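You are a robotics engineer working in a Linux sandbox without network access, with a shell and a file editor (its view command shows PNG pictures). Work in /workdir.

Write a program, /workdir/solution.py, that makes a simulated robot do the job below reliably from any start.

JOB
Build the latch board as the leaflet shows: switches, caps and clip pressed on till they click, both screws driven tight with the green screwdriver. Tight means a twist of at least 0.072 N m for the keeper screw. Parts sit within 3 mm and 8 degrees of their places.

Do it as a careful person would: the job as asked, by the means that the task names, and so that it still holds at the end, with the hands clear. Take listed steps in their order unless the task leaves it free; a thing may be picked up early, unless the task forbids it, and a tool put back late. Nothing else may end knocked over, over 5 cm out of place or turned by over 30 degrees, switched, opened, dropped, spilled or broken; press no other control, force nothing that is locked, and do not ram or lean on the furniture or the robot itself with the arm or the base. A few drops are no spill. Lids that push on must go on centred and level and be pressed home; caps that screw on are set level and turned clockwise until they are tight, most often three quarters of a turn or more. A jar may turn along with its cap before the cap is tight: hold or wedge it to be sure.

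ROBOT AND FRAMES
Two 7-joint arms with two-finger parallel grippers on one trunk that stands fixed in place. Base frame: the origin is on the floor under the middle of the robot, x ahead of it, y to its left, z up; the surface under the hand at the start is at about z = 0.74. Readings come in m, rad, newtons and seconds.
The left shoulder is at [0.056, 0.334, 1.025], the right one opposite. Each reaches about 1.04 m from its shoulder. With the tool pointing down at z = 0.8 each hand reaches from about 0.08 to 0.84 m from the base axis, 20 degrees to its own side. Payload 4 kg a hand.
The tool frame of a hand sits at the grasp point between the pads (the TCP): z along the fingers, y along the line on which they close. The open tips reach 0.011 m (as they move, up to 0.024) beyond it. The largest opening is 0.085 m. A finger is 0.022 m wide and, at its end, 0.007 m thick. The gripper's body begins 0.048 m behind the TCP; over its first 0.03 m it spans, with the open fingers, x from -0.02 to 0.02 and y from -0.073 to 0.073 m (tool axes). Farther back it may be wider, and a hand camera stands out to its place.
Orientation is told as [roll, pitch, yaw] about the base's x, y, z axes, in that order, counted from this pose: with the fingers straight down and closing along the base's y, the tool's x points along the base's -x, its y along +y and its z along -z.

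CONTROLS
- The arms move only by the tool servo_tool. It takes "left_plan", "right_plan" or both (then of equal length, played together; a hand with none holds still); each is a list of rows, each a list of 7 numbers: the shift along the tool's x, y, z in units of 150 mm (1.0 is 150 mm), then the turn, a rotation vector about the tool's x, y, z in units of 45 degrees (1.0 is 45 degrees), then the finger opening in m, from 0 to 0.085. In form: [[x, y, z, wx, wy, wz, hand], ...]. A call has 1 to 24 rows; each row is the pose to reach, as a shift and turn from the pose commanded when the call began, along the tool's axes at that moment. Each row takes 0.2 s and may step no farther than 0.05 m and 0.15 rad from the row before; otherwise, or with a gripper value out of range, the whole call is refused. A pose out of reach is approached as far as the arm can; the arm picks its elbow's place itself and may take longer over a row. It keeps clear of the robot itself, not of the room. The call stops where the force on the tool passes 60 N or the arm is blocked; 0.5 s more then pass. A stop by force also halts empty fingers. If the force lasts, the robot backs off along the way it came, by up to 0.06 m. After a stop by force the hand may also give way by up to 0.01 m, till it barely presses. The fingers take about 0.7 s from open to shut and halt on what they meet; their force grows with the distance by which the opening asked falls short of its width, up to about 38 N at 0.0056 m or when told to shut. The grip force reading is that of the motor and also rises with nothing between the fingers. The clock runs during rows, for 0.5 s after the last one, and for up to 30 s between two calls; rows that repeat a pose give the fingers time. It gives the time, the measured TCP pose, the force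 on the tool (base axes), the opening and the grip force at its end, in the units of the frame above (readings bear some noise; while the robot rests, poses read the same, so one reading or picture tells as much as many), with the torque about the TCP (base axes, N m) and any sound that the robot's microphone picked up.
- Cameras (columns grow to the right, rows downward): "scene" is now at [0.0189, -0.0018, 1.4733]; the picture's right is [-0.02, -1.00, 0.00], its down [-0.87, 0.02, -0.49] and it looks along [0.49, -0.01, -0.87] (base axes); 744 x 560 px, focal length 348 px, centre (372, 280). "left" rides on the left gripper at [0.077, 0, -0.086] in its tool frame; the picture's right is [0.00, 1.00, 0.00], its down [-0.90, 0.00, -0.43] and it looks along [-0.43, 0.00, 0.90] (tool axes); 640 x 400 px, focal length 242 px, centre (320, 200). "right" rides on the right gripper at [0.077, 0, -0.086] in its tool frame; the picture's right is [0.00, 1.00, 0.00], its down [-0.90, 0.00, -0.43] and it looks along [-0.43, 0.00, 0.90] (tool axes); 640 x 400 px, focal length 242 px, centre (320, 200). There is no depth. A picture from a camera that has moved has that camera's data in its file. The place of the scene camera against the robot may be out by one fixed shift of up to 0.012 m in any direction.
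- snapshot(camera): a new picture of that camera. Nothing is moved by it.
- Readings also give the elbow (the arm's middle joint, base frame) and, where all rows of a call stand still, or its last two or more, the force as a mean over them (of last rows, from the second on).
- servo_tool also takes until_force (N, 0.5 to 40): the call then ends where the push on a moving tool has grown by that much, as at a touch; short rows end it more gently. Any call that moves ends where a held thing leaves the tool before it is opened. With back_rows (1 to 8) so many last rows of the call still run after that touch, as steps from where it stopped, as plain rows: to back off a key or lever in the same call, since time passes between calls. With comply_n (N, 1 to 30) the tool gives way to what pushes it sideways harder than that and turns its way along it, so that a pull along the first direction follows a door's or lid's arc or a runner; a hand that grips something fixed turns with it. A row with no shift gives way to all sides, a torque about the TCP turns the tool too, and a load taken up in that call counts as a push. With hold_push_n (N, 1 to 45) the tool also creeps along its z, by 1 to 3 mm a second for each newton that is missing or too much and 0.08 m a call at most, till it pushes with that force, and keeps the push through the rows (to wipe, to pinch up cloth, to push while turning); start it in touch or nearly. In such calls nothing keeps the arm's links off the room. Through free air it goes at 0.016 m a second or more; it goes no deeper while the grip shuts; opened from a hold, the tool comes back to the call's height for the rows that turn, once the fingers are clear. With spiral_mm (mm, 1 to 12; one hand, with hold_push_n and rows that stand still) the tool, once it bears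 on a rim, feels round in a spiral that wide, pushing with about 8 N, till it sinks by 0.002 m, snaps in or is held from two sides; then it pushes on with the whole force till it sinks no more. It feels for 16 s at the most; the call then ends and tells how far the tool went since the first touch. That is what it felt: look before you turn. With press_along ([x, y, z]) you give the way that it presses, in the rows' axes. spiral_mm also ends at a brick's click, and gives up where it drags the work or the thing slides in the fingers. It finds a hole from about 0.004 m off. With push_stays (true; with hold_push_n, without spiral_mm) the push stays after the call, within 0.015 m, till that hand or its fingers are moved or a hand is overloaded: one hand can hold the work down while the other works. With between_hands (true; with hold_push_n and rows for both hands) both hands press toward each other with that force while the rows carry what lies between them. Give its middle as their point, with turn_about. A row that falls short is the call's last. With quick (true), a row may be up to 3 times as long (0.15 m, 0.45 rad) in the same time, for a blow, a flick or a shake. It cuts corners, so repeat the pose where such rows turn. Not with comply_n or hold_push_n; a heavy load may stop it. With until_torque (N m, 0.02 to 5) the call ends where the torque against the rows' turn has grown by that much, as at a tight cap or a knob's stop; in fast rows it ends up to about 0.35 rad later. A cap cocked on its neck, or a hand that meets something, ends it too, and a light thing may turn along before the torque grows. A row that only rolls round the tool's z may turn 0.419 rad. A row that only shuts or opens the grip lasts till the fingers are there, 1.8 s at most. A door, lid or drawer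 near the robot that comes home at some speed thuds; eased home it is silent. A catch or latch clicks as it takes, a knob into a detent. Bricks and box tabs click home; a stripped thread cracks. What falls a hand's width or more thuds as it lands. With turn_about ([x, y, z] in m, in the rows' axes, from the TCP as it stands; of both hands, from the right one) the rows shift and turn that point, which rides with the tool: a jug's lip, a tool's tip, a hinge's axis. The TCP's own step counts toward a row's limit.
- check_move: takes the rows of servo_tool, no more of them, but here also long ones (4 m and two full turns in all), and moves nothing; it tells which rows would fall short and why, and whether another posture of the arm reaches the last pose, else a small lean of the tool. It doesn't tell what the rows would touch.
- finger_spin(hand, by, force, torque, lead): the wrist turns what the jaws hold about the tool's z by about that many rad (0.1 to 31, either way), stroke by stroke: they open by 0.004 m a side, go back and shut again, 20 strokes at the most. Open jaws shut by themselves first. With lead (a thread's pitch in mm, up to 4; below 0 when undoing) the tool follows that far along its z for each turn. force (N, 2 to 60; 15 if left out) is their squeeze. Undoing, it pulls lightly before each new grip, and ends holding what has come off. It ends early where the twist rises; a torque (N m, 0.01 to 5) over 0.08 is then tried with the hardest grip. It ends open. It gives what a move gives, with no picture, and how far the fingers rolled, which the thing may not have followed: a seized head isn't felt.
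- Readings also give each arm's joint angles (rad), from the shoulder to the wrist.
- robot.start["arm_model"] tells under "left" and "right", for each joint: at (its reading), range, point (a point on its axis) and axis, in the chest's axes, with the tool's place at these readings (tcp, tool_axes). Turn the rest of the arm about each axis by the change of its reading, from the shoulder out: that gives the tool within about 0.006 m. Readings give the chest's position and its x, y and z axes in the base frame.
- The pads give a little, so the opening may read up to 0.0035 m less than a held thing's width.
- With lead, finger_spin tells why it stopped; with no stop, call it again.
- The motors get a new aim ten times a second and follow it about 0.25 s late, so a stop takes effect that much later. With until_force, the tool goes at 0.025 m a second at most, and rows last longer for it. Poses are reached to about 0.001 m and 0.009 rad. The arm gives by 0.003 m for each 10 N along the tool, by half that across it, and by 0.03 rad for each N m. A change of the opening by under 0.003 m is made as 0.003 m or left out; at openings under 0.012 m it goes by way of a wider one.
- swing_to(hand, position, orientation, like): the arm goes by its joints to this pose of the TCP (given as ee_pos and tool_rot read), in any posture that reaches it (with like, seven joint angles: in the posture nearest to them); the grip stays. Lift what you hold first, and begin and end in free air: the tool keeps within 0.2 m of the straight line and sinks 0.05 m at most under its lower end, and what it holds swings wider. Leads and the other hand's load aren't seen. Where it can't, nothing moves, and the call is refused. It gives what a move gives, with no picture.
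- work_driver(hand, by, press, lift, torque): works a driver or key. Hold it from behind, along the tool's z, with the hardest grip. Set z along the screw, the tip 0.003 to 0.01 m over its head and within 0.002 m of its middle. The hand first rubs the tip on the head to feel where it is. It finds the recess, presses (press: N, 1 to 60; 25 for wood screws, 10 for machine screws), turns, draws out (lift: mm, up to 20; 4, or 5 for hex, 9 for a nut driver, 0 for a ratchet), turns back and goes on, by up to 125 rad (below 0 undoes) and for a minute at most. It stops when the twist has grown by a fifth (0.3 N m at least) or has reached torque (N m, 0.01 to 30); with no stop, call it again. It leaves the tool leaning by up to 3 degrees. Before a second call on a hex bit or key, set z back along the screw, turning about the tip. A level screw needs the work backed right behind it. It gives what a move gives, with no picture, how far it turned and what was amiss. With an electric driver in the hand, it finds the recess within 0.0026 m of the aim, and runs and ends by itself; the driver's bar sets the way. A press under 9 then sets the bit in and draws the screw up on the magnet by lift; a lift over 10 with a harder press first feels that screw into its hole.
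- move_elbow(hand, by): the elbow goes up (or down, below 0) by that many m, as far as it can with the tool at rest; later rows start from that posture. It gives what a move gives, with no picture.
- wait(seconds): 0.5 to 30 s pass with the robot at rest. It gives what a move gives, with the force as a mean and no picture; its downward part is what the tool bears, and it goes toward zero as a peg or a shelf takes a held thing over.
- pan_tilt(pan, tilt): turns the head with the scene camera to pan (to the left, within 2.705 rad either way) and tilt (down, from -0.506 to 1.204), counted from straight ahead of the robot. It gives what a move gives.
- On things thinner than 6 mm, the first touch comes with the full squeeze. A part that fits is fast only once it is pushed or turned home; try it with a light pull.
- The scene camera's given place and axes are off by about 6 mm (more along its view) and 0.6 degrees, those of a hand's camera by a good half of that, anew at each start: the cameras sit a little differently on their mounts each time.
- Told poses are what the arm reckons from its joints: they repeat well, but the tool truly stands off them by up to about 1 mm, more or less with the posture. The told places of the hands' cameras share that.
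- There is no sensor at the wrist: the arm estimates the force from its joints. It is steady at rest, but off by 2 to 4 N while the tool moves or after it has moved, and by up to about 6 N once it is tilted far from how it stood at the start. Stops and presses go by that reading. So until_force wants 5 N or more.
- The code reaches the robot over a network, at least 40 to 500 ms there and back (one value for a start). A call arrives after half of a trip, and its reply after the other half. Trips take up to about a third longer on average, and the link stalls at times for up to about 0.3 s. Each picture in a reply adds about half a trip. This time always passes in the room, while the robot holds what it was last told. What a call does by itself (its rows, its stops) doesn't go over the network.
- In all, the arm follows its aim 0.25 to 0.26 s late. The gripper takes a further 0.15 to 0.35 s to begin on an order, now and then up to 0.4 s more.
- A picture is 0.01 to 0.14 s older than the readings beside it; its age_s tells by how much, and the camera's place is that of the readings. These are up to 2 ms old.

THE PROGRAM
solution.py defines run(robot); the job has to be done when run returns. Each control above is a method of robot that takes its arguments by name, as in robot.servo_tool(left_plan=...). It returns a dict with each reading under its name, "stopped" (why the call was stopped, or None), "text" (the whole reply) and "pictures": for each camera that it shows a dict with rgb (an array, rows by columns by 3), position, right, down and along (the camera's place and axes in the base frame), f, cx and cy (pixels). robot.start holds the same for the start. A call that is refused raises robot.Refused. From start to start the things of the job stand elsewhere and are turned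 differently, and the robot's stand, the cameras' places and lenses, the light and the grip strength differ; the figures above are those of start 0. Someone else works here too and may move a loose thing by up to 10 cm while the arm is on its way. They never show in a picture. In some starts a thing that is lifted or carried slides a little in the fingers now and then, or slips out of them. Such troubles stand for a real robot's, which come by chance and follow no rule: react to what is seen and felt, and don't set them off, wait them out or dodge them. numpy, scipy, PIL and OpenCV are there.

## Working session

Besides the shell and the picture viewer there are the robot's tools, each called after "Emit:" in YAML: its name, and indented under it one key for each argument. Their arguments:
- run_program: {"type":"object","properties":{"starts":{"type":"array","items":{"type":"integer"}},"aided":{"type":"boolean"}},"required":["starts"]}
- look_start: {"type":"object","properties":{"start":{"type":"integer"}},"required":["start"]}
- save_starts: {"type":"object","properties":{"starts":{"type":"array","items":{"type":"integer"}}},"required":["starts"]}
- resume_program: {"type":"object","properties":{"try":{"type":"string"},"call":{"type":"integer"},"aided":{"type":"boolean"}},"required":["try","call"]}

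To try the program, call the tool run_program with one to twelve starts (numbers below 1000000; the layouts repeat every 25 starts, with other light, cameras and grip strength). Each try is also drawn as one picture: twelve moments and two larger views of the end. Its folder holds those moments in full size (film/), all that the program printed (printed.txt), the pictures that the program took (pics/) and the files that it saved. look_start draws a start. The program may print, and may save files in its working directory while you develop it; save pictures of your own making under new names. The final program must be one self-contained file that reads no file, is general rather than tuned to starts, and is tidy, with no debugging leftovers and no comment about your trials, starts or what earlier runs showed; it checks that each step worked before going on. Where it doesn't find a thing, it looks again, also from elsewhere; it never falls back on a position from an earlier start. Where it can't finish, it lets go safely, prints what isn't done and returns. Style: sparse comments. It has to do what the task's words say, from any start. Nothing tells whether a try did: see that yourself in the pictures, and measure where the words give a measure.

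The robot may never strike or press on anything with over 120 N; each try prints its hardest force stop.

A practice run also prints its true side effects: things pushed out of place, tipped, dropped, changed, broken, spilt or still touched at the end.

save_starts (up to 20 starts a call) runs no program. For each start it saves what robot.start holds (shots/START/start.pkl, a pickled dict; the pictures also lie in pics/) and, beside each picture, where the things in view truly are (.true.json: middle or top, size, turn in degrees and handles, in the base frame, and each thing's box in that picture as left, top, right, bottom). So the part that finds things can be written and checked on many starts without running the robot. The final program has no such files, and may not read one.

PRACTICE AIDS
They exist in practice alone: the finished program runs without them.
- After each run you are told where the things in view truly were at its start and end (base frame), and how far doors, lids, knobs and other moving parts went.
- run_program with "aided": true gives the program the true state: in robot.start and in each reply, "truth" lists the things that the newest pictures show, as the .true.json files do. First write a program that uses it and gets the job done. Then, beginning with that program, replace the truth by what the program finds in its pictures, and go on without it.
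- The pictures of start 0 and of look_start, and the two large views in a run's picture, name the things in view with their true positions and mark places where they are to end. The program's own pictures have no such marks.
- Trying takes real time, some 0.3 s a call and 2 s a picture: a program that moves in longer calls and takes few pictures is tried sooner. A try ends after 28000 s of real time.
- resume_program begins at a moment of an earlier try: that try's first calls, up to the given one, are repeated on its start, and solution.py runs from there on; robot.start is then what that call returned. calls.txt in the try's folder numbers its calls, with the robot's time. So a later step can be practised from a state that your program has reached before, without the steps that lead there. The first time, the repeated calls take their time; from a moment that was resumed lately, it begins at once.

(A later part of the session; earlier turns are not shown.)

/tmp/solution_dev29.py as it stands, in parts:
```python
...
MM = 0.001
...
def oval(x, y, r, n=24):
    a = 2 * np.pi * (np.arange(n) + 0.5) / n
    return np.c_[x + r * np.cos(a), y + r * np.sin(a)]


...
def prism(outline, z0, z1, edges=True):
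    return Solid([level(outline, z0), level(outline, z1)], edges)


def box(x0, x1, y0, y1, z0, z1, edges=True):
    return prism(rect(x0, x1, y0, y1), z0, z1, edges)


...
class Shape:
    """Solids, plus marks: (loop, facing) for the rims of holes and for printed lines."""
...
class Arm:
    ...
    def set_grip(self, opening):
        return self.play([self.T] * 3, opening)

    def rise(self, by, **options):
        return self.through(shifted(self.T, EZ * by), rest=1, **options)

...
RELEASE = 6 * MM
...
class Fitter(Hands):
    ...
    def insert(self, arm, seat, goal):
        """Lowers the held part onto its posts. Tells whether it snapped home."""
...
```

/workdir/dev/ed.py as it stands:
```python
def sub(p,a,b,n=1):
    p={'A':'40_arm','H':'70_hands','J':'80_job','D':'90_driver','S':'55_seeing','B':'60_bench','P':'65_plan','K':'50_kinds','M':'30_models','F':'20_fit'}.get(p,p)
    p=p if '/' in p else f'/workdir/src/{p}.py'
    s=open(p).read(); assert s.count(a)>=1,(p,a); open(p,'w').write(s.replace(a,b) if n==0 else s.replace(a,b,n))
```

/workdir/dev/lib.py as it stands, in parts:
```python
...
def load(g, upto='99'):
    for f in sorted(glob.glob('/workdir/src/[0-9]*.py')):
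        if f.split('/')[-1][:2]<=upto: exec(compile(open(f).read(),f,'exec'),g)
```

```bash
cd /workdir && cat src/80_job.py src/90_driver.py
```

```text
# ---------------------------------------------------------------- seating the parts

class Seat:
    """A part's place on the board. entry: how far above it (mm) the part first meets its posts;
    leeway: how far above it the part may come to a stop and still be on them."""

    def __init__(self, kind, local, entry, leeway, clicks=False):
        self.kind, self.local, self.entry, self.leeway, self.clicks = kind, local, entry * MM, leeway * MM, clicks
        self.regrasps, self.hand, self.snapped = 0, None, False

    def places(self, board):
        T = shifted(board @ self.local, EZ * 3.5 * MM * (self.kind is RETURN_SPRING))
        return turned(T, T[:3, 3], 0 if self.kind is KEEPER_SCREW else self.kind.rests[0][1])


def leaflet():
    switches = (BLACK_SWITCH, -58), (RED_SWITCH, 0), (GREY_SWITCH, 58)
    return ([Seat(kind, at(x, 30), 6.6, 3.5, True) for kind, x in switches]
            + [Seat(CAM_LEVER, at(x, y), 15, 2.5) for x, y in POSTS[:2]] + [Seat(LATCH_SLIDE, at(0, -30), 15, 2.5)]
            + [Seat(PUSH_CAP, at(x, y, 9), 6, 3.5, True) for x, y in POSTS]
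            + [Seat(WIRE_CLIP, at(72, 0), 5, 3, True), Seat(RETURN_SPRING, at(84, -30, 4.9), 4, 3)]
            + [Seat(KEEPER_BAR, BAR_SEAT, 0, 3)] + [Seat(KEEPER_SCREW, at(x, 30, 24), 11, 1.5) for x in (-94, 94)])


PROBES = [(0, 0), (1.3, 0), (-1.3, 0), (0.7, 1.2), (0.7, -1.2), (2.6, 0), (-0.7, 1.2), (-0.7, -1.2), (-2.6, 0)]


class Fitter(Hands):
    """Puts the parts on the board."""

    def on_board(self, but=None):
        return [(shape, self.bench.board @ local) for shape, local in self.bench.seated if local is not but]

    def measure_board(self, views, about, others=()):
        T, found = fit(BOARD, self.bench.board, views, slack([1.5, 1.5, 0.3], [0.02, 0.02, 0.5]),
                       others=list(others) + self.on_board(), about=about)
        if found > 0.2:
            self.bench.board = T
        return found

    def hover(self, arm, seat, local):
        """Brings the held part over its seat and measures both. Gives the view and the hand's pose at the seat."""
        self.travel(arm, shifted(self.bench.board @ local @ inv(arm.load.T), EZ * (seat.entry + 6 * MM)))
        view = arm.look()
        if seat.kind is not RETURN_SPRING and self.measure_hold(arm, view) > 1.5 * MM and seat.regrasps < 2:
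            seat.regrasps += 1
            raise Trouble(f"the {seat.kind.name} slid in the fingers")
        self.measure_board([view], (self.bench.board @ local)[:3, 3], [(seat.kind.shape, arm.T @ arm.load.T)])
        return view, self.bench.board @ local @ inv(arm.load.T)

    def thread_bar(self, arm, seat, view, T):
        """Feels a screw into the loose bar's hole and draws the bar over the post. Gives the corrected seat pose."""
        board = self.bench.board
        mouth = apply(board, seat.local[:3, 3] - EZ * 5 * MM)
        screw = [(SCREW, arm.T @ arm.load.T)]
        bar, _ = fit(BAR, board @ BAR_SEAT, [view], slack([2, 2, 0.2], [0.05, 0.05, 1]), about=mouth, others=screw,
                     reaches=(10, 8, 6, 4, 3, 2, 1.5))
        bar = lengthwise(view, KEEPER_BAR, bar, screw)
        aside = (apply(bar @ inv(board @ BAR_SEAT), mouth) - mouth) * [1, 1, 0]
        ahead, across = unit(T[:3, 2] * [1, 1, 0]), T[:3, 1]
        for a, b in PROBES:
            P = shifted(T, (a * ahead + b * across) * MM)
            arm.through(shifted(arm.T, EZ * max(P[2, 3] + 0.014 - arm.T[2, 3], 0)), shifted(P, aside + EZ * 0.014), rest=1)
            arm.feel_down(shifted(P, aside + EZ * 0.005), 5)
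            if arm.T[2, 3] - P[2, 3] < 0.007:
                arm.through(shifted(P, EZ * 0.006), step=2 * MM, rest=1)
                return P
        raise Trouble("the screw did not find the bar's hole")

    def insert(self, arm, seat, goal):
        """Lowers the held part onto its posts. Tells whether it snapped home."""
        kind, local, snaps = seat.kind, inv(self.bench.board) @ goal, self.link.snaps
        for _ in range(3):
            view, T = self.hover(arm, seat, local)
            if kind is KEEPER_SCREW:
                T = self.thread_bar(arm, seat, view, T)
            else:
                arm.through(shifted(T, EZ * (seat.entry + 2 * MM)), rest=1)
            arm.feel_down(shifted(T, -EZ * (0 if kind is RETURN_SPRING else 2 * MM)))
            if arm.T[2, 3] - T[2, 3] > seat.leeway and self.link.snaps == snaps:
                arm.push(5 if kind is KEEPER_SCREW else 10, 3, spiral_mm=3)
            if self.link.snaps > snaps:
                return True
            if arm.T[2, 3] - T[2, 3] < max(seat.leeway, 0.35 * seat.entry * (kind is not KEEPER_SCREW)):
                if seat.clicks and kind.shape is not SWITCH:
                    arm.push(28)
                    arm.rise(MM)
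                return self.link.snaps > snaps
            arm.rise(seat.entry + 0.008)
        raise Trouble(f"the {kind.name} would not go onto its seat")

    def touch(self, arm, seat, R):
        """Sets the shut fingertips on a part; tells how far above its seated top they come to rest."""
        top = apply(self.bench.board @ seat.local, EZ * seat.kind.shape.corners[:, 2].max())
        tips = np.vstack([gripper(0).solids[k].rings[-1] for k in (5, 9)]) @ R.T
        T = pose(top - tips[tips[:, 2] < tips[:, 2].min() + 0.5 * MM].mean(0), R)
        if not arm.is_at(T, 0.06, 35):
            self.travel(arm, shifted(T, EZ * 0.025), 0.0)
        arm.through(shifted(T, EZ * 0.025), rest=2, grip=0.0)
        arm.through(shifted(T, EZ * 0.008), rest=2)
        arm.feel_down(shifted(T, -EZ * 3 * MM))
        return arm.T[2, 3] - T[2, 3]

    def press(self, seat):
        """Presses a part home till it snaps."""
        (arm, R), snaps = seat.hand, self.link.snaps
        self.touch(arm, seat, R)
        for force in (30, 38, 45):
            if self.link.snaps == snaps:
                arm.push(force)
        seat.snapped = self.link.snaps > snaps
        arm.through(shifted(arm.T, EZ * 0.04), rest=1, grip=0.035)

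    def bed(self, seat):
        """Rubs the spring to and fro till it lies flat in its pocket; tells whether it does."""
        arm, R = seat.hand
        R, along = rot(np.cross(R[:, 2], -EZ)) @ R, self.bench.board[:3, 0]
        for reach in (2, 3.5, 5, 0):
            high = self.touch(arm, seat, R)
            if high > 1.5 * MM and reach:
                rub = [shifted(arm.T, along * reach * MM * np.sin(a)) for a in np.linspace(0, 2 * np.pi, 17)]
                arm.play(rub, hold_push_n=7)
            arm.through(shifted(arm.T, EZ * 0.035), rest=1, grip=0.035)
            if high < 1.5 * MM:
                return True
        return False

    def verify(self, view, seat):
        """The pose in which the part shows at its seat; None if it does not show there."""
        kind, P, others = seat.kind, self.bench.board @ seat.local, self.on_board(seat.local)
        self.measure_board([view], P[:3, 3], [(kind.shape, P)])
        P = self.bench.board @ seat.local
        T, found = fit_from([(0, 0, 3), (0, 0, 6)], kind.shape, P, [view], slack([1.5, 1.5, 0.5], [1, 1, 2]), P[:3, :3],
                            unit(P[:3, 3] - view.eye), others)
        if looks_like(view, kind, P if kind in SHINY else T) and found > 0.25:
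            return P if kind in SHINY else lengthwise(view, kind, T, others)
        return None

    def sits(self, seat, T):
        P, middle = self.bench.board @ seat.local, seat.kind.middle
        return T is not None and dist(apply(T, middle), apply(P, middle)) < 2.5 * MM

    def check(self, seat):
        """Looks at a seat, from elsewhere too unless the part shows to sit there. Gives its pose or None."""
        views = [self.look(seat.hand[0])]
        poses = [self.verify(views[0], seat)]
        while len(views) < 3 and not self.sits(seat, poses[-1]):
            views.append(self.inspect((self.bench.board @ seat.local)[:3, 3], 0.15 + 0.4 * seat.kind.radius, views))
            poses.append(self.verify(views[-1], seat))
        return next((T for T in poses[::-1] if T is not None), None)

    def install(self, seat):
        kind = seat.kind
        if seat.hand is None:
            transfer = self.take(kind, seat.places(self.bench.board))
            seat.snapped = self.insert(transfer.arm, seat, transfer.goal)
            seat.hand = transfer.arm, transfer.arm.T[:3, :3]
            self.let_go(transfer.arm, 0.035)
        if seat.clicks and not seat.snapped:
            self.verify(self.look(seat.hand[0]), seat)
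            self.press(seat)
        propped = kind is RETURN_SPRING and not self.bed(seat)
        T = seat.places(self.bench.board)[0] if propped else self.check(seat)
        place = (self.bench.board @ seat.local)[:3, 3]
        if not self.sits(seat, T) and not seat.snapped:
            if T is not None:
                self.bench.loose.append(Part(kind, 0, T, 1))
            if T is not None or self.search(kind, place, (0.26, 0.26)):
                seat.hand = None
                raise Trouble(f"the {kind.name} is not on its seat")
            print(f"the {kind.name} went onto its seat, but does not show clearly there")
        self.bench.failed = []
        self.bench.seated.append((kind.shape, seat.local))


# ---------------------------------------------------------------- driving the screws

TIP = np.array([108, 0, 0]) * MM
STROKE = 1.5 * np.pi
MOST_LEAN = 15 * DEG
BEHIND = [pose([-0.047, 0, 0], np.c_[s * EY, s * EZ, EX]) for s in (1, -1)]
NECK = pose([-0.006, 0, 0.002], np.c_[EX, -EY, -EZ])
AFTER, BESIDE = (0, 0, -0.075), (0.04, 0, -0.05)


def exchange(giver):
    """Where the driver passes between the hand at its neck and the hand behind it."""
    x, z = unit([0, giver.side, -1]), unit([0, giver.side, 1])
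    return pose([0.5, 0, 0.86], np.c_[x, np.cross(z, x), z])


def stance(arm, place, tip):
    """How the hand stands as a stroke begins at this place, and its lean, which is no more than the reach asks."""
    across = np.cross(-EZ, unit((place - arm.shoulder) * [1, 1, 0]))
    for lean in np.arange(0, 25, 0.5) * DEG:
        R = rot(across * lean) @ DOWN
        reach, _, _, twist = arm.posture(pose(place + 0.012 * EZ - R @ tip, R))
        if reach < 0.712:
            break
    return R @ rot(-EZ * (twist + STROKE / 2 + 0.2)), lean


class Job(Fitter):
    """Adds the work with the screwdriver."""

    def __init__(self, robot):
        super().__init__(robot)
        self.driver_home = None

    def fit_driver(self, arm, views, others, freedom, pitches=(0, -3, 3, -7, 7)):
        """Finds the driver in a hand from views that are given in that hand's frame."""
        starts = [turn(EY, pitch * DEG) @ arm.load.T for pitch in pitches] + [arm.load.T @ at(x, 0) for x in (-5, 5)]
        T, found = max((fit(DRIVER, T, views, freedom, others=others, reaches=(8, 6, 4, 3, 2, 1.5), about=np.zeros(3))
                        for T in starts), key=lambda f: f[1])
        if found < 0.3:
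            raise Trouble("the screwdriver does not show where the hand should hold it")
        arm.load.T = T
        return found

    def measure_driver(self, arm):
        views = [a.look().seen_from(arm.T) for a in self.arms]
        hands = [(gripper(a.opening), inv(arm.T) @ a.T) for a in self.arms]
        return self.fit_driver(arm, views, hands, slack([3, 0.5, 3], [0.5, 3, 0.5]))

    def true_up(self, arm):
        """Measures the tip from three sides with the other hand's camera, so that the camera's errors cancel."""
        views = []
        for twist in np.copysign(2 * np.pi / 3, arm.twist) * np.array([1, 0, -1]):
            arm.roll(twist - arm.twist)
            views.append(self.other(arm).look().seen_from(arm.T))
        return self.fit_driver(arm, views, [(gripper(arm.opening), np.eye(4))], slack([2, 1, 2], [1.5, 2, 0.5]))

    def meet(self, giver):
        """Brings the driver to the exchange, and the other hand before it. Gives that hand's grasp."""
        taker, back = self.other(giver), giver.wields
        D = exchange(taker if back else giver)
        self.travel(giver, D @ inv(giver.load.T))
        G = NECK if back else min(BEHIND, key=lambda G: taker.strain(D @ G))
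        self.travel(taker, D @ G @ pose(BESIDE if back else AFTER), 0.055, alone=False)
        return G

    def hand_over(self, giver):
        """Passes the driver from a grip at its neck to one from behind, or back."""
        taker, back, G = self.other(giver), giver.wields, self.meet(giver)
        self.measure_driver(giver)
        D = giver.T @ giver.load.T
        taker.through(D @ G @ pose([0, 0, -0.04]), D @ G, step=0.005, rest=1, until_force=10)
        if not taker.is_at(D @ G, 0.006):
            taker.through(taker.T @ pose([0, 0, -0.07]))
            raise Trouble("the second hand met the screwdriver too soon")
        taker.play([taker.T] * 5, 0.0)
        if not 0.02 < taker.opening < 0.036:
            taker.set_grip(0.055)
            taker.through(taker.T @ pose([0, 0, -0.07]))
            raise Trouble("the second hand did not close on the screwdriver")
        held = inv(taker.T) @ D
        held[1, 3] = 0
        giver.load, taker.load, taker.width = None, Part(SCREWDRIVER, 0, held, 1), taker.opening
        giver.set_grip(0.055)
        giver.through(giver.T @ pose([0, 0, -0.03]), giver.T @ pose(AFTER if back else BESIDE), rest=1)
        self.measure_driver(taker)

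    def put_driver_down(self):
        for arm in self.arms:
            if arm.wields:
                self.hand_over(arm)
        for arm in self.arms:
            if arm.load and arm.strain(self.driver_home @ inv(arm.load.T)) < 0.9:
                self.lay_down(arm, self.driver_home, 0)
            elif arm.load:
                self.set_aside(arm)

    def fetch_driver(self, arm):
        """Gets the driver into this hand, held from behind, and measures its tip."""
        if arm.wields:
            self.meet(arm)
        else:
            self.put_driver_down()
            giver = self.other(arm)
            self.take(SCREWDRIVER, [exchange(giver)], giver)
            self.measure_hold(giver, giver.look())
            self.hand_over(giver)
        self.true_up(arm)

    def spot_driver(self):
        self.lose(self.find(SCREWDRIVER, self.bench.board[:3, 3])[0])
        return self.find(SCREWDRIVER, self.bench.board[:3, 3])[0]

    def mark_driver(self):
        self.driver_home = self.spot_driver().T

    def return_driver(self):
        self.put_driver_down()
        for _ in range(3):
            driver, home = self.spot_driver(), self.driver_home
            if dist(driver.place, apply(home, SCREWDRIVER.middle)) < 0.02 and driver.T[:3, 0] @ home[:3, 0] > np.cos(12 * DEG):
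                return
            self.lay_down(self.take(SCREWDRIVER, [home]).arm, home, 0)
        raise Trouble("the screwdriver would not stay in its place")

    def head(self, seat):
        return apply(self.bench.board @ seat.local, EZ * 4.2 * MM)

    def aim(self, arm, seat, R):
        """Measures the board from two sides of a screw, and corrects the hand's camera by the difference."""
        tip, views, drivers, heads = apply(arm.load.T, TIP), [], [], []
        for side in (R @ rot(EZ * np.pi), R):
            self.travel(arm, pose(self.head(seat) + EZ * 0.012 - side @ tip, side))
            views.append(arm.look())
            drivers.append((DRIVER, arm.T @ arm.load.T))
        for some in (views, views[1:]):
            if max(self.measure_board(some, self.head(seat), drivers) for _ in range(2)) < 0.3:
                raise Trouble("the board does not show where it should lie")
            heads.append(self.head(seat))
        arm.mount = pose(R=rot(np.cross((heads[1] - heads[0]) @ R, tip) / (tip @ tip))) @ arm.mount

    def line_up(self, arm, seat, R):
        """Measures the board and the tip afresh. Gives the hand's pose with the tip on the head."""
        view = arm.look()
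        self.measure_board([view], self.head(seat), [(DRIVER, arm.T @ arm.load.T)])
        self.fit_driver(arm, [view.seen_from(arm.T)], [(gripper(arm.opening), np.eye(4))],
                        slack([0.01, 0.5, 1], [1, 0.01, 0.01]), (0,))
        return pose(self.head(seat) - R @ apply(arm.load.T, TIP), R)

    def twirl(self, arm, angle, step, torque):
        """Turns the driver about its tip while pressing; tells whether the twist came up to this torque."""
        start, tip = arm.T, pose(apply(arm.load.T, TIP))
        poses = [start @ tip @ turn(EZ, a) @ inv(tip) for a in np.arange(0, angle + step / 2, step)]
        return "torque grew" in arm.play(poses, hold_push_n=10, until_torque=torque)["text"]

    def withdraw(self, arm, seat):
        """Eases the tip out of a tight screw. If the board rises with it, it is set down and the tip wiggled."""
        start, board = arm.T, self.bench.board
        far = apply(board, seat.local[:3, 3] * [-1, 1, 0])
        for wiggle in (0, 0.04, 0.1):
            arm.play([shifted(start @ turn(EZ, -wiggle * (k % 2)), EZ * 0.3 * MM * min(k, 20)) for k in range(23)])
            others = self.on_board() + [(DRIVER, arm.T @ arm.load.T)]
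            T, _ = fit(BOARD, board, [arm.look()], slack([1.5, 1.5, 0.2], [0.5, 2, 0.5]), board[:3, :3], others, about=far)
            if (T @ seat.local - board @ seat.local)[2, 3] < 2.2 * MM:
                break
            arm.through(start, step=MM, until_force=10)
        arm.rise(0.03)

    def wielder(self, seat):
        """The arm for a screw: the same for both, unless it would have to lean too far."""
        def lean(arm, x):
            return stance(arm, apply(self.bench.board, seat.local[:3, 3] * [x, 1, 1]), 0.162 * EZ)[1]
        arm = min(self.arms, key=lambda a: max(lean(a, 1), lean(a, -1)) - DEG * a.wields)
        return arm if lean(arm, 1) < MOST_LEAN + DEG * arm.wields else self.other(arm)

    def drive(self, seat):
        """Turns a screw in, stroke by stroke, till it is tight."""
        arm, heights = self.wielder(seat), []
        self.fetch_driver(arm)
        R = stance(arm, self.head(seat), apply(arm.load.T, TIP))[0]
        self.aim(arm, seat, R)
        while len(heights) < 3 or len(heights) < 13 and np.ptp(heights[-3:]) > 0.5 * MM:
            T = self.line_up(arm, seat, R)
            for _ in range(2):
                arm.through(shifted(T, EZ * 0.004), rest=2)
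            arm.feel_down(shifted(T, -EZ * 0.012), 5)
            tight = self.twirl(arm, STROKE, 0.14, 0.3) and self.twirl(arm, 0.8, 0.08, 0.22)
            heights.append(arm.T[2, 3])
            depth = (self.head(seat) - apply(arm.T @ arm.load.T, TIP))[2]
            self.report(len(heights), apply(arm.T @ arm.load.T, TIP) - self.head(seat), tight)
            if tight and depth > 3 * MM:
                return self.withdraw(arm, seat)
            arm.rise(0.004, step=MM)
            arm.rise(0.008 + max(depth, 0))
            arm.roll(0.4 - (angle_about(T[:3, 0], arm.T[:3, 0], T[:3, 2]) + 0.4) % (2 * np.pi))
        raise Trouble("the screw does not follow the screwdriver")

    def report(self, *a):
        pass

    def finish(self):
        """Puts away what the hands hold, and parks them."""
        with contextlib.suppress(Trouble):
            self.insist(self.put_driver_down if self.driver_home is not None else self.recover, tries=3)
        for arm in self.arms:
            with contextlib.suppress(Trouble):
                self.insist(self.park, arm, tries=3)


def run(robot):
    job, seats = Job(robot), leaflet()
    steps = ([("find the board and the parts", job.survey)]
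             + [(f"seat the {seat.kind.name}", functools.partial(job.install, seat)) for seat in seats]
             + [("find the screwdriver", job.mark_driver)]
             + [("drive a screw tight", functools.partial(job.drive, seat)) for seat in seats[-2:]]
             + [("put the screwdriver back", job.return_driver)])
    try:
        while steps:
            job.insist(steps[0][1])
            steps.pop(0)
    except Trouble:
        print("not done:", ", ".join(name for name, _ in steps))
    job.finish()
```

```bash
cd /workdir && cat dev/trace.py dev/r1.py dev/r2.py dev/r3.py dev/ed.py dev/vw.py dev/lib.py dev/build.py; ls; ls runs | tail -30
```

```text
# ---- development tracing
import re, pickle, traceback, time as _time
np.set_printoptions(precision=1, suppress=True, linewidth=220)
_LOG = open('log.txt', 'w'); _N = [0, 0, 0.0]; _DEPTH = [0]; _JOINTS = []; _JOB = []
def log(*a):
    print(f"{_N[0]:4d} {_N[2]:6.0f} " + ' ' * _DEPTH[0], *a, file=_LOG, flush=True)
def fmt(x):
    if isinstance(x, Arm): return x.name[0].upper()
    if isinstance(x, Kind): return x.name
    if isinstance(x, Seat): return f"<{x.kind.name} {x.local[0,3]*1000:.0f},{x.local[1,3]*1000:.0f}>"
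    if isinstance(x, Part): return f"<{x.kind.name} r{x.rest} {x.place[:2]*1000} yaw{np.arctan2(*(x.T@inv(x.kind.rests[x.rest][0]))[1::-1,0])/DEG:.0f} s{x.score:.2f}>"
    if isinstance(x, Transfer): return f"<T {fmt(x.arm)} w{x.grip.width*1000:.0f}/{x.opening*1000:.0f} lean{np.arccos(min(1,-x.tool[2,2]))/DEG:.0f} roll{x.roll/DEG:.0f} st{x.arm.strain(x.tool):.1f} ->{x.rest} g{apply(inv(x.G),x.grip.point)*1000}>"
    if isinstance(x, View): return f"pic{getattr(x,'n','?')}"
    if isinstance(x, np.ndarray) and x.shape == (4, 4): return f"{x[:3,3]*1000}{rotvec(x)/DEG}"
    if isinstance(x, np.ndarray) and x.shape == (3,): return f"{x*1000}"
    if isinstance(x, np.ndarray): return '..'
    if isinstance(x, (float, np.floating)): return f"{x:.3g}"
    if isinstance(x, (tuple, list)): return '(' + ' '.join(fmt(k) for k in x[:4]) + ')'
    if isinstance(x, (Bench, Shape, Hands, dict)): return ''
    return str(x)[:60]
_call = Link.call
def _traced_call(self, control, **k):
    r = _call(self, control, **k); _N[0] += 1; _N[2] = r.get('time', _N[2])
    if control == 'snapshot': return r
    _JOINTS.append((_N[0], {a: r[a] for a in r if 'joint angles' in a or 'ee_pos' in a or 'tool_rot' in a}))
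    hand = k.get('hand') or ('left' if 'left_plan' in k else 'right')
    s = [re.sub(r'; the commanded pose.*', '', l).replace('the force on the tool changed by as much as was asked', 'FORCE') for l in r['text'].split('\n') if not re.match(r'(left|right)[_ ]|chest|head pan|time|stops so far|hardest', l)]
    o = {a: b for a, b in k.items() if 'plan' not in a and a not in ('press_along', 'turn_about', 'like', 'orientation', 'position')}
    if s or o or _VERBOSE: log('.', hand[0], len(k.get(hand + '_plan', [])), o or '', np.array(r[hand + '_ee_pos']) * 1000, 'F', np.array(r[hand + '_wrist_force']), f"Mz{r[hand+'_moment'][2]:.2f} w{r[hand+'_opening']*1000:.1f}", ' | '.join(s)[:260])
    return r
Link.call = _traced_call; _VERBOSE = False
_look = Arm.look
_VIEWS = []
def _traced_look(self):
    v = _look(self); v.n = _N[0]; _VIEWS.append(dict(n=v.n, arm=self.name, T=self.T, cam=v.T, w=self.opening, f=v.f, centre=v.centre, mat=self.mat, load=self.load and (self.load.kind.name, self.load.T), board=_JOB[0].bench.board, truth=self.link.readings.get('truth'), jpg=cv2.imencode('.png', v.rgb.astype('u1'))[1])); _true_hold(self); return v
Arm.look = _traced_look
def _wrap(owner, name, after=None, before=True):
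    f = owner[name] if isinstance(owner, dict) else getattr(owner, name)
    def g(*a, **k):
        if before: log(name, *[fmt(x) for x in a])
        pre = after(a, None, None) if after else None
        _DEPTH[0] += 1
        try: r = f(*a, **k)
        except Exception as e:
            _DEPTH[0] -= 1; log('!!', name, type(e).__name__, e); raise
        _DEPTH[0] -= 1
        if after: log('=', name, after(a, r, pre or 0))
        elif r is not None or not before: log('=', name, fmt(r))
        return r
    if isinstance(owner, dict): owner[name] = g
    else: setattr(owner, name, g)
def _hold(a, r, pre):
    if pre is None: return [a[1].load.T]
    k = a[1].load.kind
    return f"{fmt(a[2])} found {r*1000:.1f} d{(apply(a[1].load.T,k.middle)-apply(pre[0],k.middle))*1000} r{rotvec(a[1].load.T@inv(pre[0]))/DEG}"
def _board(a, r, pre):
    b = a[0].bench.board
    if pre is None: return [b]
    return f"{fmt(a[1])} found {fmt(r)} d{(apply(b@inv(pre[0]),a[2])-a[2])*1000} r{rotvec(b@inv(pre[0]))/DEG}"
for _n in 'install take pick lay_down insert press shove recover regroup survey inspect lose fetch_driver return_driver drive hand_over thread_bar report set_aside search withdraw finish bed'.split():
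    if hasattr(Job, _n): _wrap(Job, _n)
for _n in 'approach find touch'.split(): _wrap(Job, _n, before=False)
_wrap(globals(), 'plan', before=False)
def _drv(a, r, pre):
    if pre is None: return [a[1].load.T]
    return f"found {fmt(r)} tip {apply(a[1].load.T,TIP)*1000} d{(apply(a[1].load.T,TIP)-apply(pre[0],TIP))*1000} r{rotvec(a[1].load.T@inv(pre[0]))/DEG}"
_wrap(Job, 'measure_driver', _drv, False); _wrap(Job, 'true_up', _drv, False); _wrap(Job, 'line_up', lambda a, r, pre: [0] if pre is None else f'tip {apply(a[1].load.T,TIP)*1000} head {a[0].head(a[2])*1000}', False)
def _ver(a, r, pre):
    if pre is None: return [0]
    P = a[0].bench.board @ a[2].local
    return f"{fmt(a[1])} " + ('NONE' if r is None else f"{(apply(r,a[2].kind.middle)-apply(P,a[2].kind.middle))*1000} r{rotvec(r@inv(P))/DEG}")
_wrap(Job, 'verify', _ver, False)
_NAMES = {'clip': 'wire clip', 'cap': 'push cap', 'spring': 'spring', 'screw': 'keeper screw', 'black switch': 'black micro', 'red switch': 'red micro', 'grey switch': 'grey micro'}
def _true_hold(arm):
    if not arm.load or not arm.link.readings.get('truth'): return
    p = apply(arm.T @ arm.load.T, arm.load.kind.middle); n = _NAMES.get(arm.load.kind.name, arm.load.kind.name)
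    c = [t for t in arm.link.readings['truth'] if n in t['name'] and 'centre' in t and dist(t['centre'], p) < 0.03]
    if c:
        t = min(c, key=lambda t: dist(t['centre'], p)); log('  truth in hand', (t['centre'] - p) @ arm.T[:3, :3] * 1000, 'tilt', t.get('tilt'))
_wrap(Job, 'measure_hold', _hold, False); _wrap(Job, 'measure_board', _board, False)
_init = Job.__init__
def _traced_init(self, robot): _init(self, robot); _JOB.append(self)
Job.__init__ = _traced_init
_run = run
def run(robot):
    try: _run(robot)
    except Exception: log(traceback.format_exc()); print(traceback.format_exc()[-150:])
    finally: log('end'); pickle.dump(_JOINTS, open('joints.pkl', 'wb')); pickle.dump(_VIEWS, open('views.pkl', 'wb'))


def _resumed(robot, xy, count=99):
    job, seats = Job(robot), leaflet()
    for arm in job.arms: arm.rise(0.03)
    job.bench.seated = [(s.kind.shape, s.local) for s in seats[:count]]
    def find_board(views, bulky):
        b = job.bench; b.fixture = b.board = at(*xy, 750, -90); job.measure_board(views, b.board[:3, 3])
    job.bench.find_board = find_board
    job.survey()
    return job, seats
def _run(robot):
    job, seats = _resumed(robot, (694, 19.5))
    job.insist(job.mark_driver)
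    for s in seats[-2:]: job.insist(job.drive, s)
    job.insist(job.return_driver)
    job.finish()


def _run(robot):
    global _VERBOSE
    _VERBOSE = True
    job = Job(robot); arm = job.arms[1]
    log('opening', arm.opening, arm.reading('grip_force'))
    def show():
        log('  grip force', arm.reading('grip_force'), [(t['name'], t['centre'], t.get('tilt')) for t in job.link.call('snapshot', camera='right')['truth'] if 'spring' in t['name'] and 'centre' in t or t['name'] == 'latch board'])
    arm.set_grip(arm.opening + RELEASE); show()
    arm.play([arm.T] * 5); show()
    arm.rise(0.002); show()
    arm.rise(0.033); show()
def sub(p,a,b,n=1):
    p={'A':'40_arm','H':'70_hands','J':'80_job','D':'90_driver','S':'55_seeing','B':'60_bench','P':'65_plan','K':'50_kinds','M':'30_models','F':'20_fit'}.get(p,p)
    p=p if '/' in p else f'/workdir/src/{p}.py'
    s=open(p).read(); assert s.count(a)>=1,(p,a); open(p,'w').write(s.replace(a,b) if n==0 else s.replace(a,b,n))
import sys,pickle; sys.path.insert(0,'/workdir/dev')
import numpy as np, cv2, glob
from mont import mont
def views(run):
    d=glob.glob(f'/workdir/runs/{run}*')[0]
    return {v['n']:v for v in pickle.load(open(d+'/views.pkl','rb'))}
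def rgb(v): return cv2.imdecode(v['jpg'],1)
def view(g,v,classify=True):
    pic=dict(rgb=rgb(v),f=v['f'],cx=v['centre'][0]+.5,cy=v['centre'][1]+.5,right=[1,0,0],down=[0,1,0],along=[0,0,1],position=[0,0,0])
    w=g['View'](pic,v['cam'])
    for s in g['gripper'](v['w']).solids[4:]: w.paint(s,v['T'],w.blind)
    w.blind=cv2.dilate(w.blind,np.ones((3,3),np.uint8)); w.opening=v['w']; w.tool=v['T']
    return g['classify'](w,v['mat']) if classify else w
if __name__=='__main__':
    # vw.py out cols crop scale run:n ...
    ims=[]
    for a in sys.argv[5:]:
        r,ns=a.split(':'); V=views(r)
        for n in ns.split(','):
            n=int(n); k=max(m for m in V if m<=n); ims.append(rgb(V[k]))
    crop=eval(sys.argv[3])
    mont(ims,sys.argv[1],int(sys.argv[2]),crop=crop,scale=float(sys.argv[4]))
import glob, sys, pickle
sys.path.insert(0,'/workdir/dev')
from mont import mont
def load(g, upto='99'):
    for f in sorted(glob.glob('/workdir/src/[0-9]*.py')):
        if f.split('/')[-1][:2]<=upto: exec(compile(open(f).read(),f,'exec'),g)
import glob, sys
files=sorted(glob.glob('/workdir/src/[0-9]*.py'))
args=sys.argv[1:]
if args and args[0].isdigit():
    files=[f for f in files if f.split('/')[-1][:2]<=args[0]]; args=args[1:]
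open('/workdir/solution.py','w').write(''.join(open(f).read() for f in files+['/workdir/dev/'+a for a in args]))
import py_compile; py_compile.compile('/workdir/solution.py',cfile='/tmp/x.pyc',doraise=True)
dev
log.txt
pics
runs
shots
solution.py
src
start0
018_start36
019_start0
019_start3
020_start0
020_start2
020_start3
020_start5
021_start0
021_start4
021_start6
021_start7
022_start6
023_start6
024_start1
024_start4
024_start7
025_start1
026_start7
027_start7
028_start7
029_start50
029_start52
029_start53
029_start55
029_start56
029_start58
029_start59
029_start60
029_start61
030_start60
```

```bash
cd /workdir && cat /tmp/t2.py; cat dev/mont.py; grep -n "inspect\|lose\|search" runs/029_start50/log.txt | head -30
```

```text
import sys,time; sys.path.insert(0,'/workdir/dev')
from lib import load; load(globals())
from vw import views, view as mk
np.set_printoptions(precision=1,suppress=True,linewidth=200)
V=views('029_start50'); out=[]
for n in (248,252):
    v=V[n]; w=mk(globals(),v); B=v['board']
    x,y=np.meshgrid(np.arange(-140,140,0.25),np.arange(70,-70,-0.25))
    uv=w.pixels(apply(B,np.dstack([x,y,np.full(x.shape,-4.)])*MM)).astype(np.float32)
    im=cv2.remap(w.rgb,uv[...,0],uv[...,1],cv2.INTER_CUBIC).clip(0,255).astype('u1')
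    for k in range(-140,140,10): im[:8,(k+140)*4]=255 ; 
    for k in range(-70,70,10): im[(k+70)*4,:8]=255
    out.append(im)
mont(out,'/tmp/a.png',1)
# found of held parts
import collections
F=collections.defaultdict(list)
for r in ('029_start50','029_start52','029_start55','029_start56','029_start58','029_start61'):
    V=views(r)
    for n,v in V.items():
        if v['load'] and v['load'][0]!='screwdriver':
            k=[q for q in KINDS if q.name==v['load'][0]][0]; w=mk(globals(),v,False); R=v['T'][:3,:3]; L=v['load'][1]
            sight=unit(apply(L,k.middle)-CAMERA[:3,3])
            T,f=fit_from(SLIDES,k.shape,v['T']@L,[w],slack([1,1.5,.4],[.3,.7,1]),R,R@sight); F[k.name].append(round(f,2))
for k in F: print(k,sorted(F[k]))
import sys
from PIL import Image
def mont(files, out, cols=2, rot=False, crop=None, scale=1.0):
    ims=[Image.open(f).convert('RGB') if isinstance(f,str) else Image.fromarray(f) for f in files]
    if crop: ims=[i.crop(crop) for i in ims]
    if rot: ims=[i.rotate(180) for i in ims]
    if scale!=1: ims=[i.resize((int(i.width*scale),int(i.height*scale)),Image.BICUBIC) for i in ims]
    w=max(i.width for i in ims); h=max(i.height for i in ims)
    W=Image.new('RGB',(w*cols,h*((len(ims)+cols-1)//cols)))
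    for k,i in enumerate(ims): W.paste(i,((k%cols)*w,(k//cols)*h))
    W.save(out)
117: 156    254     lose  <latch slide r0 [535.4 398.4] yaw-166 s0.73>
118: 156    254      search  latch slide [535.4 398.4 744.5] (0.26 0.2 0.26)
119: 156    254       inspect  [535.4 398.4 744.5] 0.26 ()
120: 158    257       = inspect pic158
121: 158    257       inspect  [535.4 398.4 744.5] 0.2 (pic158)
122: 160    261       = inspect pic160
123: 160    261      = search True
215: 246    423   inspect  [613.5  35.6 759.4] 0.153 (pic246)
216: 248    427   = inspect pic248
219: 248    427   inspect  [613.5  35.9 759.2] 0.153 (pic246 pic248)
220: 250    432   = inspect pic250
223: 250    432   search  cap [613.7  36.1 759.4] (0.26 0.26)
224: 250    432    inspect  [613.7  36.1 759.4] 0.26 ()
225: 252    434    = inspect pic252
226: 252    434    inspect  [613.7  36.1 759.4] 0.26 (pic252)
227: 255    443    = inspect pic255
228: 255    443   = search False
351: 381    661  lose  <screwdriver r0 [427.7 -24.9] yaw93 s0.89>
352: 381    661   search  screwdriver [427.7 -24.9 752.5] (0.26 0.2 0.26)
353: 381    661    inspect  [427.7 -24.9 752.5] 0.26 ()
355: 388    674    = inspect pic388
356: 388    674   = search True
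533: 632   1214   lose  <screwdriver r0 [428.  -23.8] yaw93 s1.00>
534: 632   1214    search  screwdriver [428.  -23.8 752.5] (0.26 0.2 0.26)
535: 632   1214     inspect  [428.  -23.8 752.5] 0.26 ()
536: 634   1216     = inspect pic634
537: 634   1216    = search True
```

```bash
cd /workdir && export OMP_NUM_THREADS=1 && sed -i 's/^from vw import views, view as mk/from vw import views, view as mk\nfrom mont import mont/' /tmp/t2.py && timeout 500 python /tmp/t2.py; grep -h "= measure_board" runs/029*/log.txt | awk '{for(i=1;i<=NF;i++) if($i=="found") print $(i+1)}' | sort -n | awk '{a[NR]=$1} END{for(k=0;k<=20;k++) printf "%s ", a[int(1+k*(NR-1)/20)]; print NR}'
```

```text
black switch [0.45, 0.54, 0.56, 0.62, 0.66, 0.7]
red switch [0.34, 0.44, 0.52, 0.56, 0.61, 0.64, 0.68, 0.69]
grey switch [0.31, 0.38, 0.38, 0.41, 0.46, 0.55]
cam lever [0.38, 0.43, 0.46, 0.46, 0.47, 0.55, 0.56, 0.56, 0.58, 0.68, 0.68, 0.68, 0.69, 0.69, 0.7]
latch slide [0.6, 0.64, 0.66, 0.7, 0.73, 0.76]
cap [0.13, 0.26, 0.28, 0.28, 0.29, 0.3, 0.35, 0.36, 0.37, 0.39, 0.39, 0.4, 0.41, 0.44, 0.47, 0.47, 0.49, 0.51, 0.54, 0.55, 0.55, 0.6, 0.6, 0.66]
clip [0.35, 0.38, 0.41, 0.43, 0.46, 0.47, 0.48, 0.49, 0.51, 0.52, 0.53, 0.6]
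spring [0.23, 0.26, 0.4, 0.41, 0.44, 0.54]
keeper bar [0.67, 0.74, 0.74, 0.77, 0.8, 0.84, 0.84]
screw [0.4, 0.42, 0.46, 0.49, 0.5, 0.54, 0.57, 0.58, 0.61, 0.61, 0.63]
0.261 0.524 0.56 0.582 0.606 0.622 0.629 0.636 0.646 0.658 0.682 0.696 0.707 0.715 0.72 0.731 0.743 0.762 0.779 0.796 0.84 470
```

View /tmp/a.png

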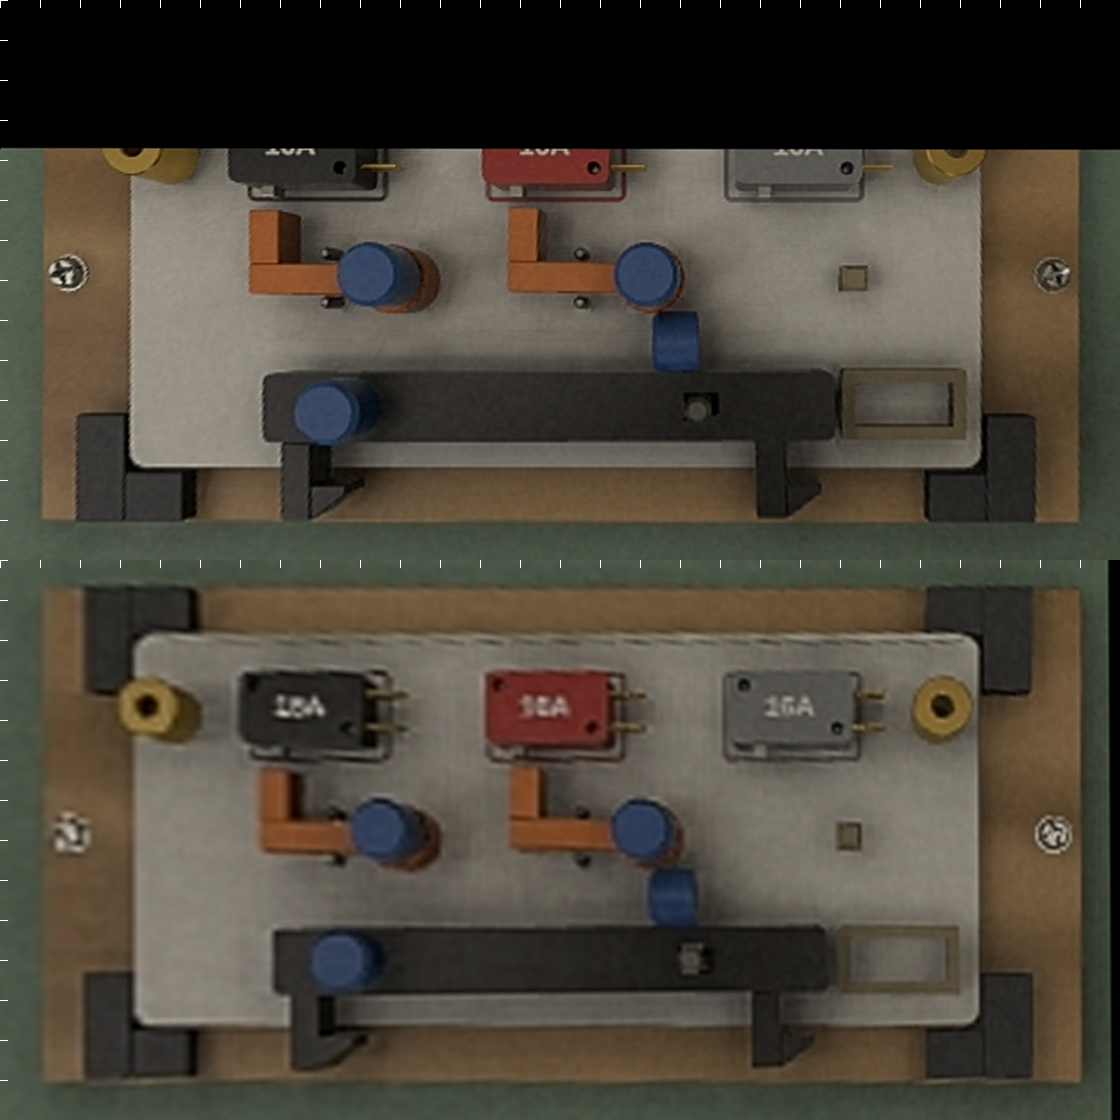

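```bash
cd /workdir && cp -r src /tmp/src_029 && python - <<'E'
import sys; sys.path.insert(0,'dev')
from ed import sub
sub('M','''FIXTURE = Shape([box(-129, 129, -61, 61, -10, -4)] + [
''','''FIXTURE = Shape([box(-129, 129, -61, 61, -10, -4)] + [prism(oval(x, 0, 4.5, 12), -4, -1, False) for x in (-122.5, 122.5)] + [
''')
sub('H','''        arm.set_grip(arm.opening + RELEASE)
        T = arm.T @ load.T
        arm.rise(lift)
        return T
''','''        arm.set_grip(arm.opening + RELEASE)
        if arm.opening > arm.grip + 0.6 * MM:  # the fingers have come down on something wider
            arm.set_grip(arm.opening + RELEASE)
        arm.rise(lift)
''')
E
grep -n "let_go" src/*.py; sed -n 1,400p runs/029_start61/log.txt | grep -n "screw\|thread\|spiral" | head -60; grep -h "twirl\|report\|hand_over\|measure_driver\|true_up\|!!" runs/029_start53/log.txt | head -70
```

```text
src/70_hands.py:207:    def let_go(self, arm, lift=0.04):
src/70_hands.py:221:        self.let_go(arm)
src/80_job.py:160:            self.let_go(transfer.arm, 0.035)
211: 262    458    . r 3 {'hold_push_n': 10, 'spiral_mm': 3} [ 611.6 -165.1  785.5] F [2.8 0.7 1.5] Mz0.00 w13.5 the right tool went since the first touch: [-0.0021, -0.0002, 0.0003] | stopped in row 3 (right hand): it sank and bears again, or is held from two sides
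287: 334    581  install  <screw -94,30>
288: 334    581   take  screw ..
289: 334    581    = find (<screw r0 [520.4  -6.1] yaw-104 s0.92> <screw r0 [ 578.4 -458.4] yaw-18 s0.94>)
291: 337    591    = approach <screw r0 [520.   -6.2] yaw-102 s0.89>
292: 337    591    pick  <screw r0 [520.   -6.2] yaw-102 s0.89> <T L w8/20 lean1 roll0 st0.0 ->-1 g[-6.5  0.  20.9]>
295: 341    598   insert  L <screw -94,30> [673.  -35.3 773.8][  0.1  -0.1 -89.8]
299: 343    602    thread_bar  L <screw -94,30> pic343 [672.6 -17.7 786.5][ 75.9 -77.4  65.2]
301: 346    606    = thread_bar [672.6 -17.7 786.5][ 75.9 -77.4  65.2]
303: 348    615    . l 3 {'hold_push_n': 5, 'spiral_mm': 3} [672.6 -18.3 785.6] F [-1.8  0.  -0.3] Mz0.61 w9.7 the left tool went since the first touch: [-0.0005, -0.0012, -0.0038] | stopped in row 3 (left hand): it sank and bears again, or is held from two sides
307: 351    618  install  <screw 94,30>
308: 351    618   take  screw ..
309: 351    618    = find (<screw r0 [ 578.4 -458.4] yaw-18 s0.94>)
311: 354    628    = approach <screw r0 [ 579.1 -458.8] yaw-14 s0.92>
312: 354    628    pick  <screw r0 [ 579.1 -458.8] yaw-14 s0.92> <T R w8/20 lean1 roll0 st0.0 ->-1 g[-6.5  0.  20.9]>
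315: 358    635   insert  R <screw 94,30> [ 673.3 -224.5  774.2][ 0.1  0.1 90. ]
317: 359    639   !! insert Dropped the screw slipped out
318: 359    639  !! install Dropped the screw slipped out
319: 359    639  recover  the screw slipped out
320: 359    639   search  screw [ 674.  -225.2  740. ] (0.26 0.2 0.26)
324: 361    644  install  <screw 94,30>
325: 361    644   take  screw ..
326: 361    644    = find (<screw r1 [ 676.2 -266. ] yaw-56 s0.78>)
328: 361    644    lose  <screw r1 [ 676.2 -266. ] yaw-56 s0.78>
329: 361    644     search  screw [ 676.2 -266.   750.1] (0.26 0.2 0.26)
333: 363    646    = find (<screw r1 [ 675.4 -266.3] yaw-35 s0.80>)
335: 363    646    shove  <screw r1 [ 675.4 -266.3] yaw-35 s0.80> ..
362: 363    646    !! shove Trouble the screw lies where no grasp reaches it
363: 363    646   !! take Trouble the screw lies where no grasp reaches it
364: 363    646  !! install Trouble the screw lies where no grasp reaches it
365: 363    646  recover  the screw lies where no grasp reaches it
366: 363    646  install  <screw 94,30>
367: 363    646   take  screw ..
368: 363    646     search  screw [ 675.  -266.4  740. ] (0.171 0.171)
372: 365    649    = find (<screw r1 [ 674.8 -266.2] yaw-58 s0.70>)
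374: 365    649    lose  <screw r1 [ 674.8 -266.2] yaw-58 s0.70>
375: 365    649     search  screw [ 674.8 -266.2  750.1] (0.26 0.2 0.26)
379: 367    652    = find (<screw r1 [ 675.9 -266.1] yaw-50 s0.78>)
381: 367    652    shove  <screw r1 [ 675.9 -266.1] yaw-50 s0.78> ..
 307    578   !! take Trouble the clip could not be taken
 307    578  !! install Trouble the clip could not be taken
 431    802    hand_over  R
 436    816     = measure_driver found 0.529 tip [110.5  -1.3   3.9] d[-3.  -1.5  0.5] r[ 0.1  0.4 -0.6]
 442    826     = measure_driver found 0.551 tip [ -0.6   0.9 155.2] d[0.2 1.3 0.6] r[-0.7 -0.  -0. ]
 447    834    !! true_up Dropped the screwdriver slipped out
 447    834   !! fetch_driver Dropped the screwdriver slipped out
 447    834  !! drive Dropped the screwdriver slipped out
 478    899    hand_over  R
 482    907     = measure_driver found 0.46 tip [112.4  -2.1  39. ] d[ 1.9 -2.7 -4.3] r[ 0.4  2.  -0.9]
 488    917     = measure_driver found 0.488 tip [ -0.9   1.5 153.2] d[ 0.2  1.  -2.3] r[-0.4 -0.1 -0. ]
 494    926    = true_up found 0.495 tip [-12.4   1.2 155.9] d[-11.5  -0.3   2.7] r[ 0.4 -3.  -0. ]
 510    963   report  1 [ 0.4 -0.2 -1.3] False
 519    984   report  2 [ 0.1 -0.2 -1.5] False
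 528   1006   report  3 [-0.1 -0.4 -2.3] False
 532   1014   !! line_up Trouble the screwdriver does not show where the hand should hold it
 532   1014  !! drive Trouble the screwdriver does not show where the hand should hold it
 544   1037    = true_up found 0.355 tip [  4.9   2.7 155. ] d[16.7  1.2  1.7] r[-0.5  5.3 -0. ]
 561   1078   report  1 [-5.5 -8.  -4.9] False
 570   1100   report  2 [-2.4 -1.3 -2.6] False
 579   1122   report  3 [-4.4 -8.1 -7.9] False
 588   1143   report  4 [-1.7 -0.8 -4.3] False
 597   1165   report  5 [-7.3 -7.5 -4.8] False
 606   1186   report  6 [-2.6 -1.6 -1.3] False
 615   1208   report  7 [-2.5 -1.2 -4.3] False
 624   1230   report  8 [-2.2  1.3 -1.6] False
 633   1252   report  9 [-2.3 -0.8 -1.6] False
 642   1275   report  10 [-1.9 -1.2 -3.9] False
 651   1296   report  11 [ 2.1  0.9 -6. ] False
 660   1318   report  12 [-2.  -0.8 -5.1] False
 669   1340   report  13 [-6.8  1.4 -3.1] False
 672   1348  !! drive Trouble the screw does not follow the screwdriver
 684   1371    = true_up found 0.434 tip [  6.5   1.7 156.8] d[2.2 0.1 3.1] r[0.1 0.4 0. ]
 702   1411   report  1 [ 0.4  0.6 -7.2] True
 717   1440    = true_up found 0.42 tip [  6.1   1.4 157.2] d[-0.4  0.7  2.9] r[-0.  -0.2  0. ]
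 729   1465   !! line_up Trouble the screwdriver does not show where the hand should hold it
 729   1465  !! drive Trouble the screwdriver does not show where the hand should hold it
 736   1482    !! true_up Dropped the screwdriver slipped out
 736   1482   !! fetch_driver Dropped the screwdriver slipped out
 736   1482  !! drive Dropped the screwdriver slipped out
 753   1514    hand_over  R
 757   1522     = measure_driver found 0.443 tip [111.5  -0.8   6.1] d[-3.  -1.1  4.6] r[ 0.1 -1.3 -0.2]
 761   1532    !! hand_over Trouble the second hand did not close on the screwdriver
 761   1532   !! fetch_driver Trouble the second hand did not close on the screwdriver
 761   1532  !! drive Trouble the second hand did not close on the screwdriver
 774   1556    hand_over  R
 779   1566     = measure_driver found 0.452 tip [113.9  -0.7   1.1] d[ 0.  -0.4 -0.1] r[-0.1  0.3 -0.3]
 783   1576    !! hand_over Trouble the second hand did not close on the screwdriver
 783   1576   !! fetch_driver Trouble the second hand did not close on the screwdriver
 783   1576  !! drive Trouble the second hand did not close on the screwdriver
 796   1600    hand_over  R
 801   1609     = measure_driver found 0.441 tip [114.2  -0.3   1.1] d[ 0.  -0.4  0.1] r[-0.1  0.2 -0.3]
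 805   1619    !! hand_over Trouble the second hand did not close on the screwdriver
 805   1619   !! fetch_driver Trouble the second hand did not close on the screwdriver
 805   1619  !! drive Trouble the second hand did not close on the screwdriver
 818   1642    hand_over  R
 823   1652     = measure_driver found 0.439 tip [113.9  -0.3   0.8] d[ 0.  -0.3  0.3] r[-0.1 -0.  -0.3]
 827   1662    !! hand_over Trouble the second hand did not close on the screwdriver
 827   1662   !! fetch_driver Trouble the second hand did not close on the screwdriver
 827   1662  !! drive Trouble the second hand did not close on the screwdriver
 840   1685    hand_over  R
 845   1694     = measure_driver found 0.435 tip [111.2  -0.4   7.1] d[-3.5 -0.1  5.6] r[-0.1 -1.4 -0.1]
 849   1704    !! hand_over Trouble the second hand did not close on the screwdriver
 849   1704   !! fetch_driver Trouble the second hand did not close on the screwdriver
 849   1704  !! drive Trouble the second hand did not close on the screwdriver
 861   1727    hand_over  R
 866   1736     = measure_driver found 0.446 tip [111.3  -0.2   6.3] d[-2.8 -0.2  5.6] r[-0.1 -1.5 -0.2]
 870   1746    !! hand_over Trouble the second hand did not close on the screwdriver
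 870   1746   !! fetch_driver Trouble the second hand did not close on the screwdriver
 870   1746  !! drive Trouble the second hand did not close on the screwdriver
```

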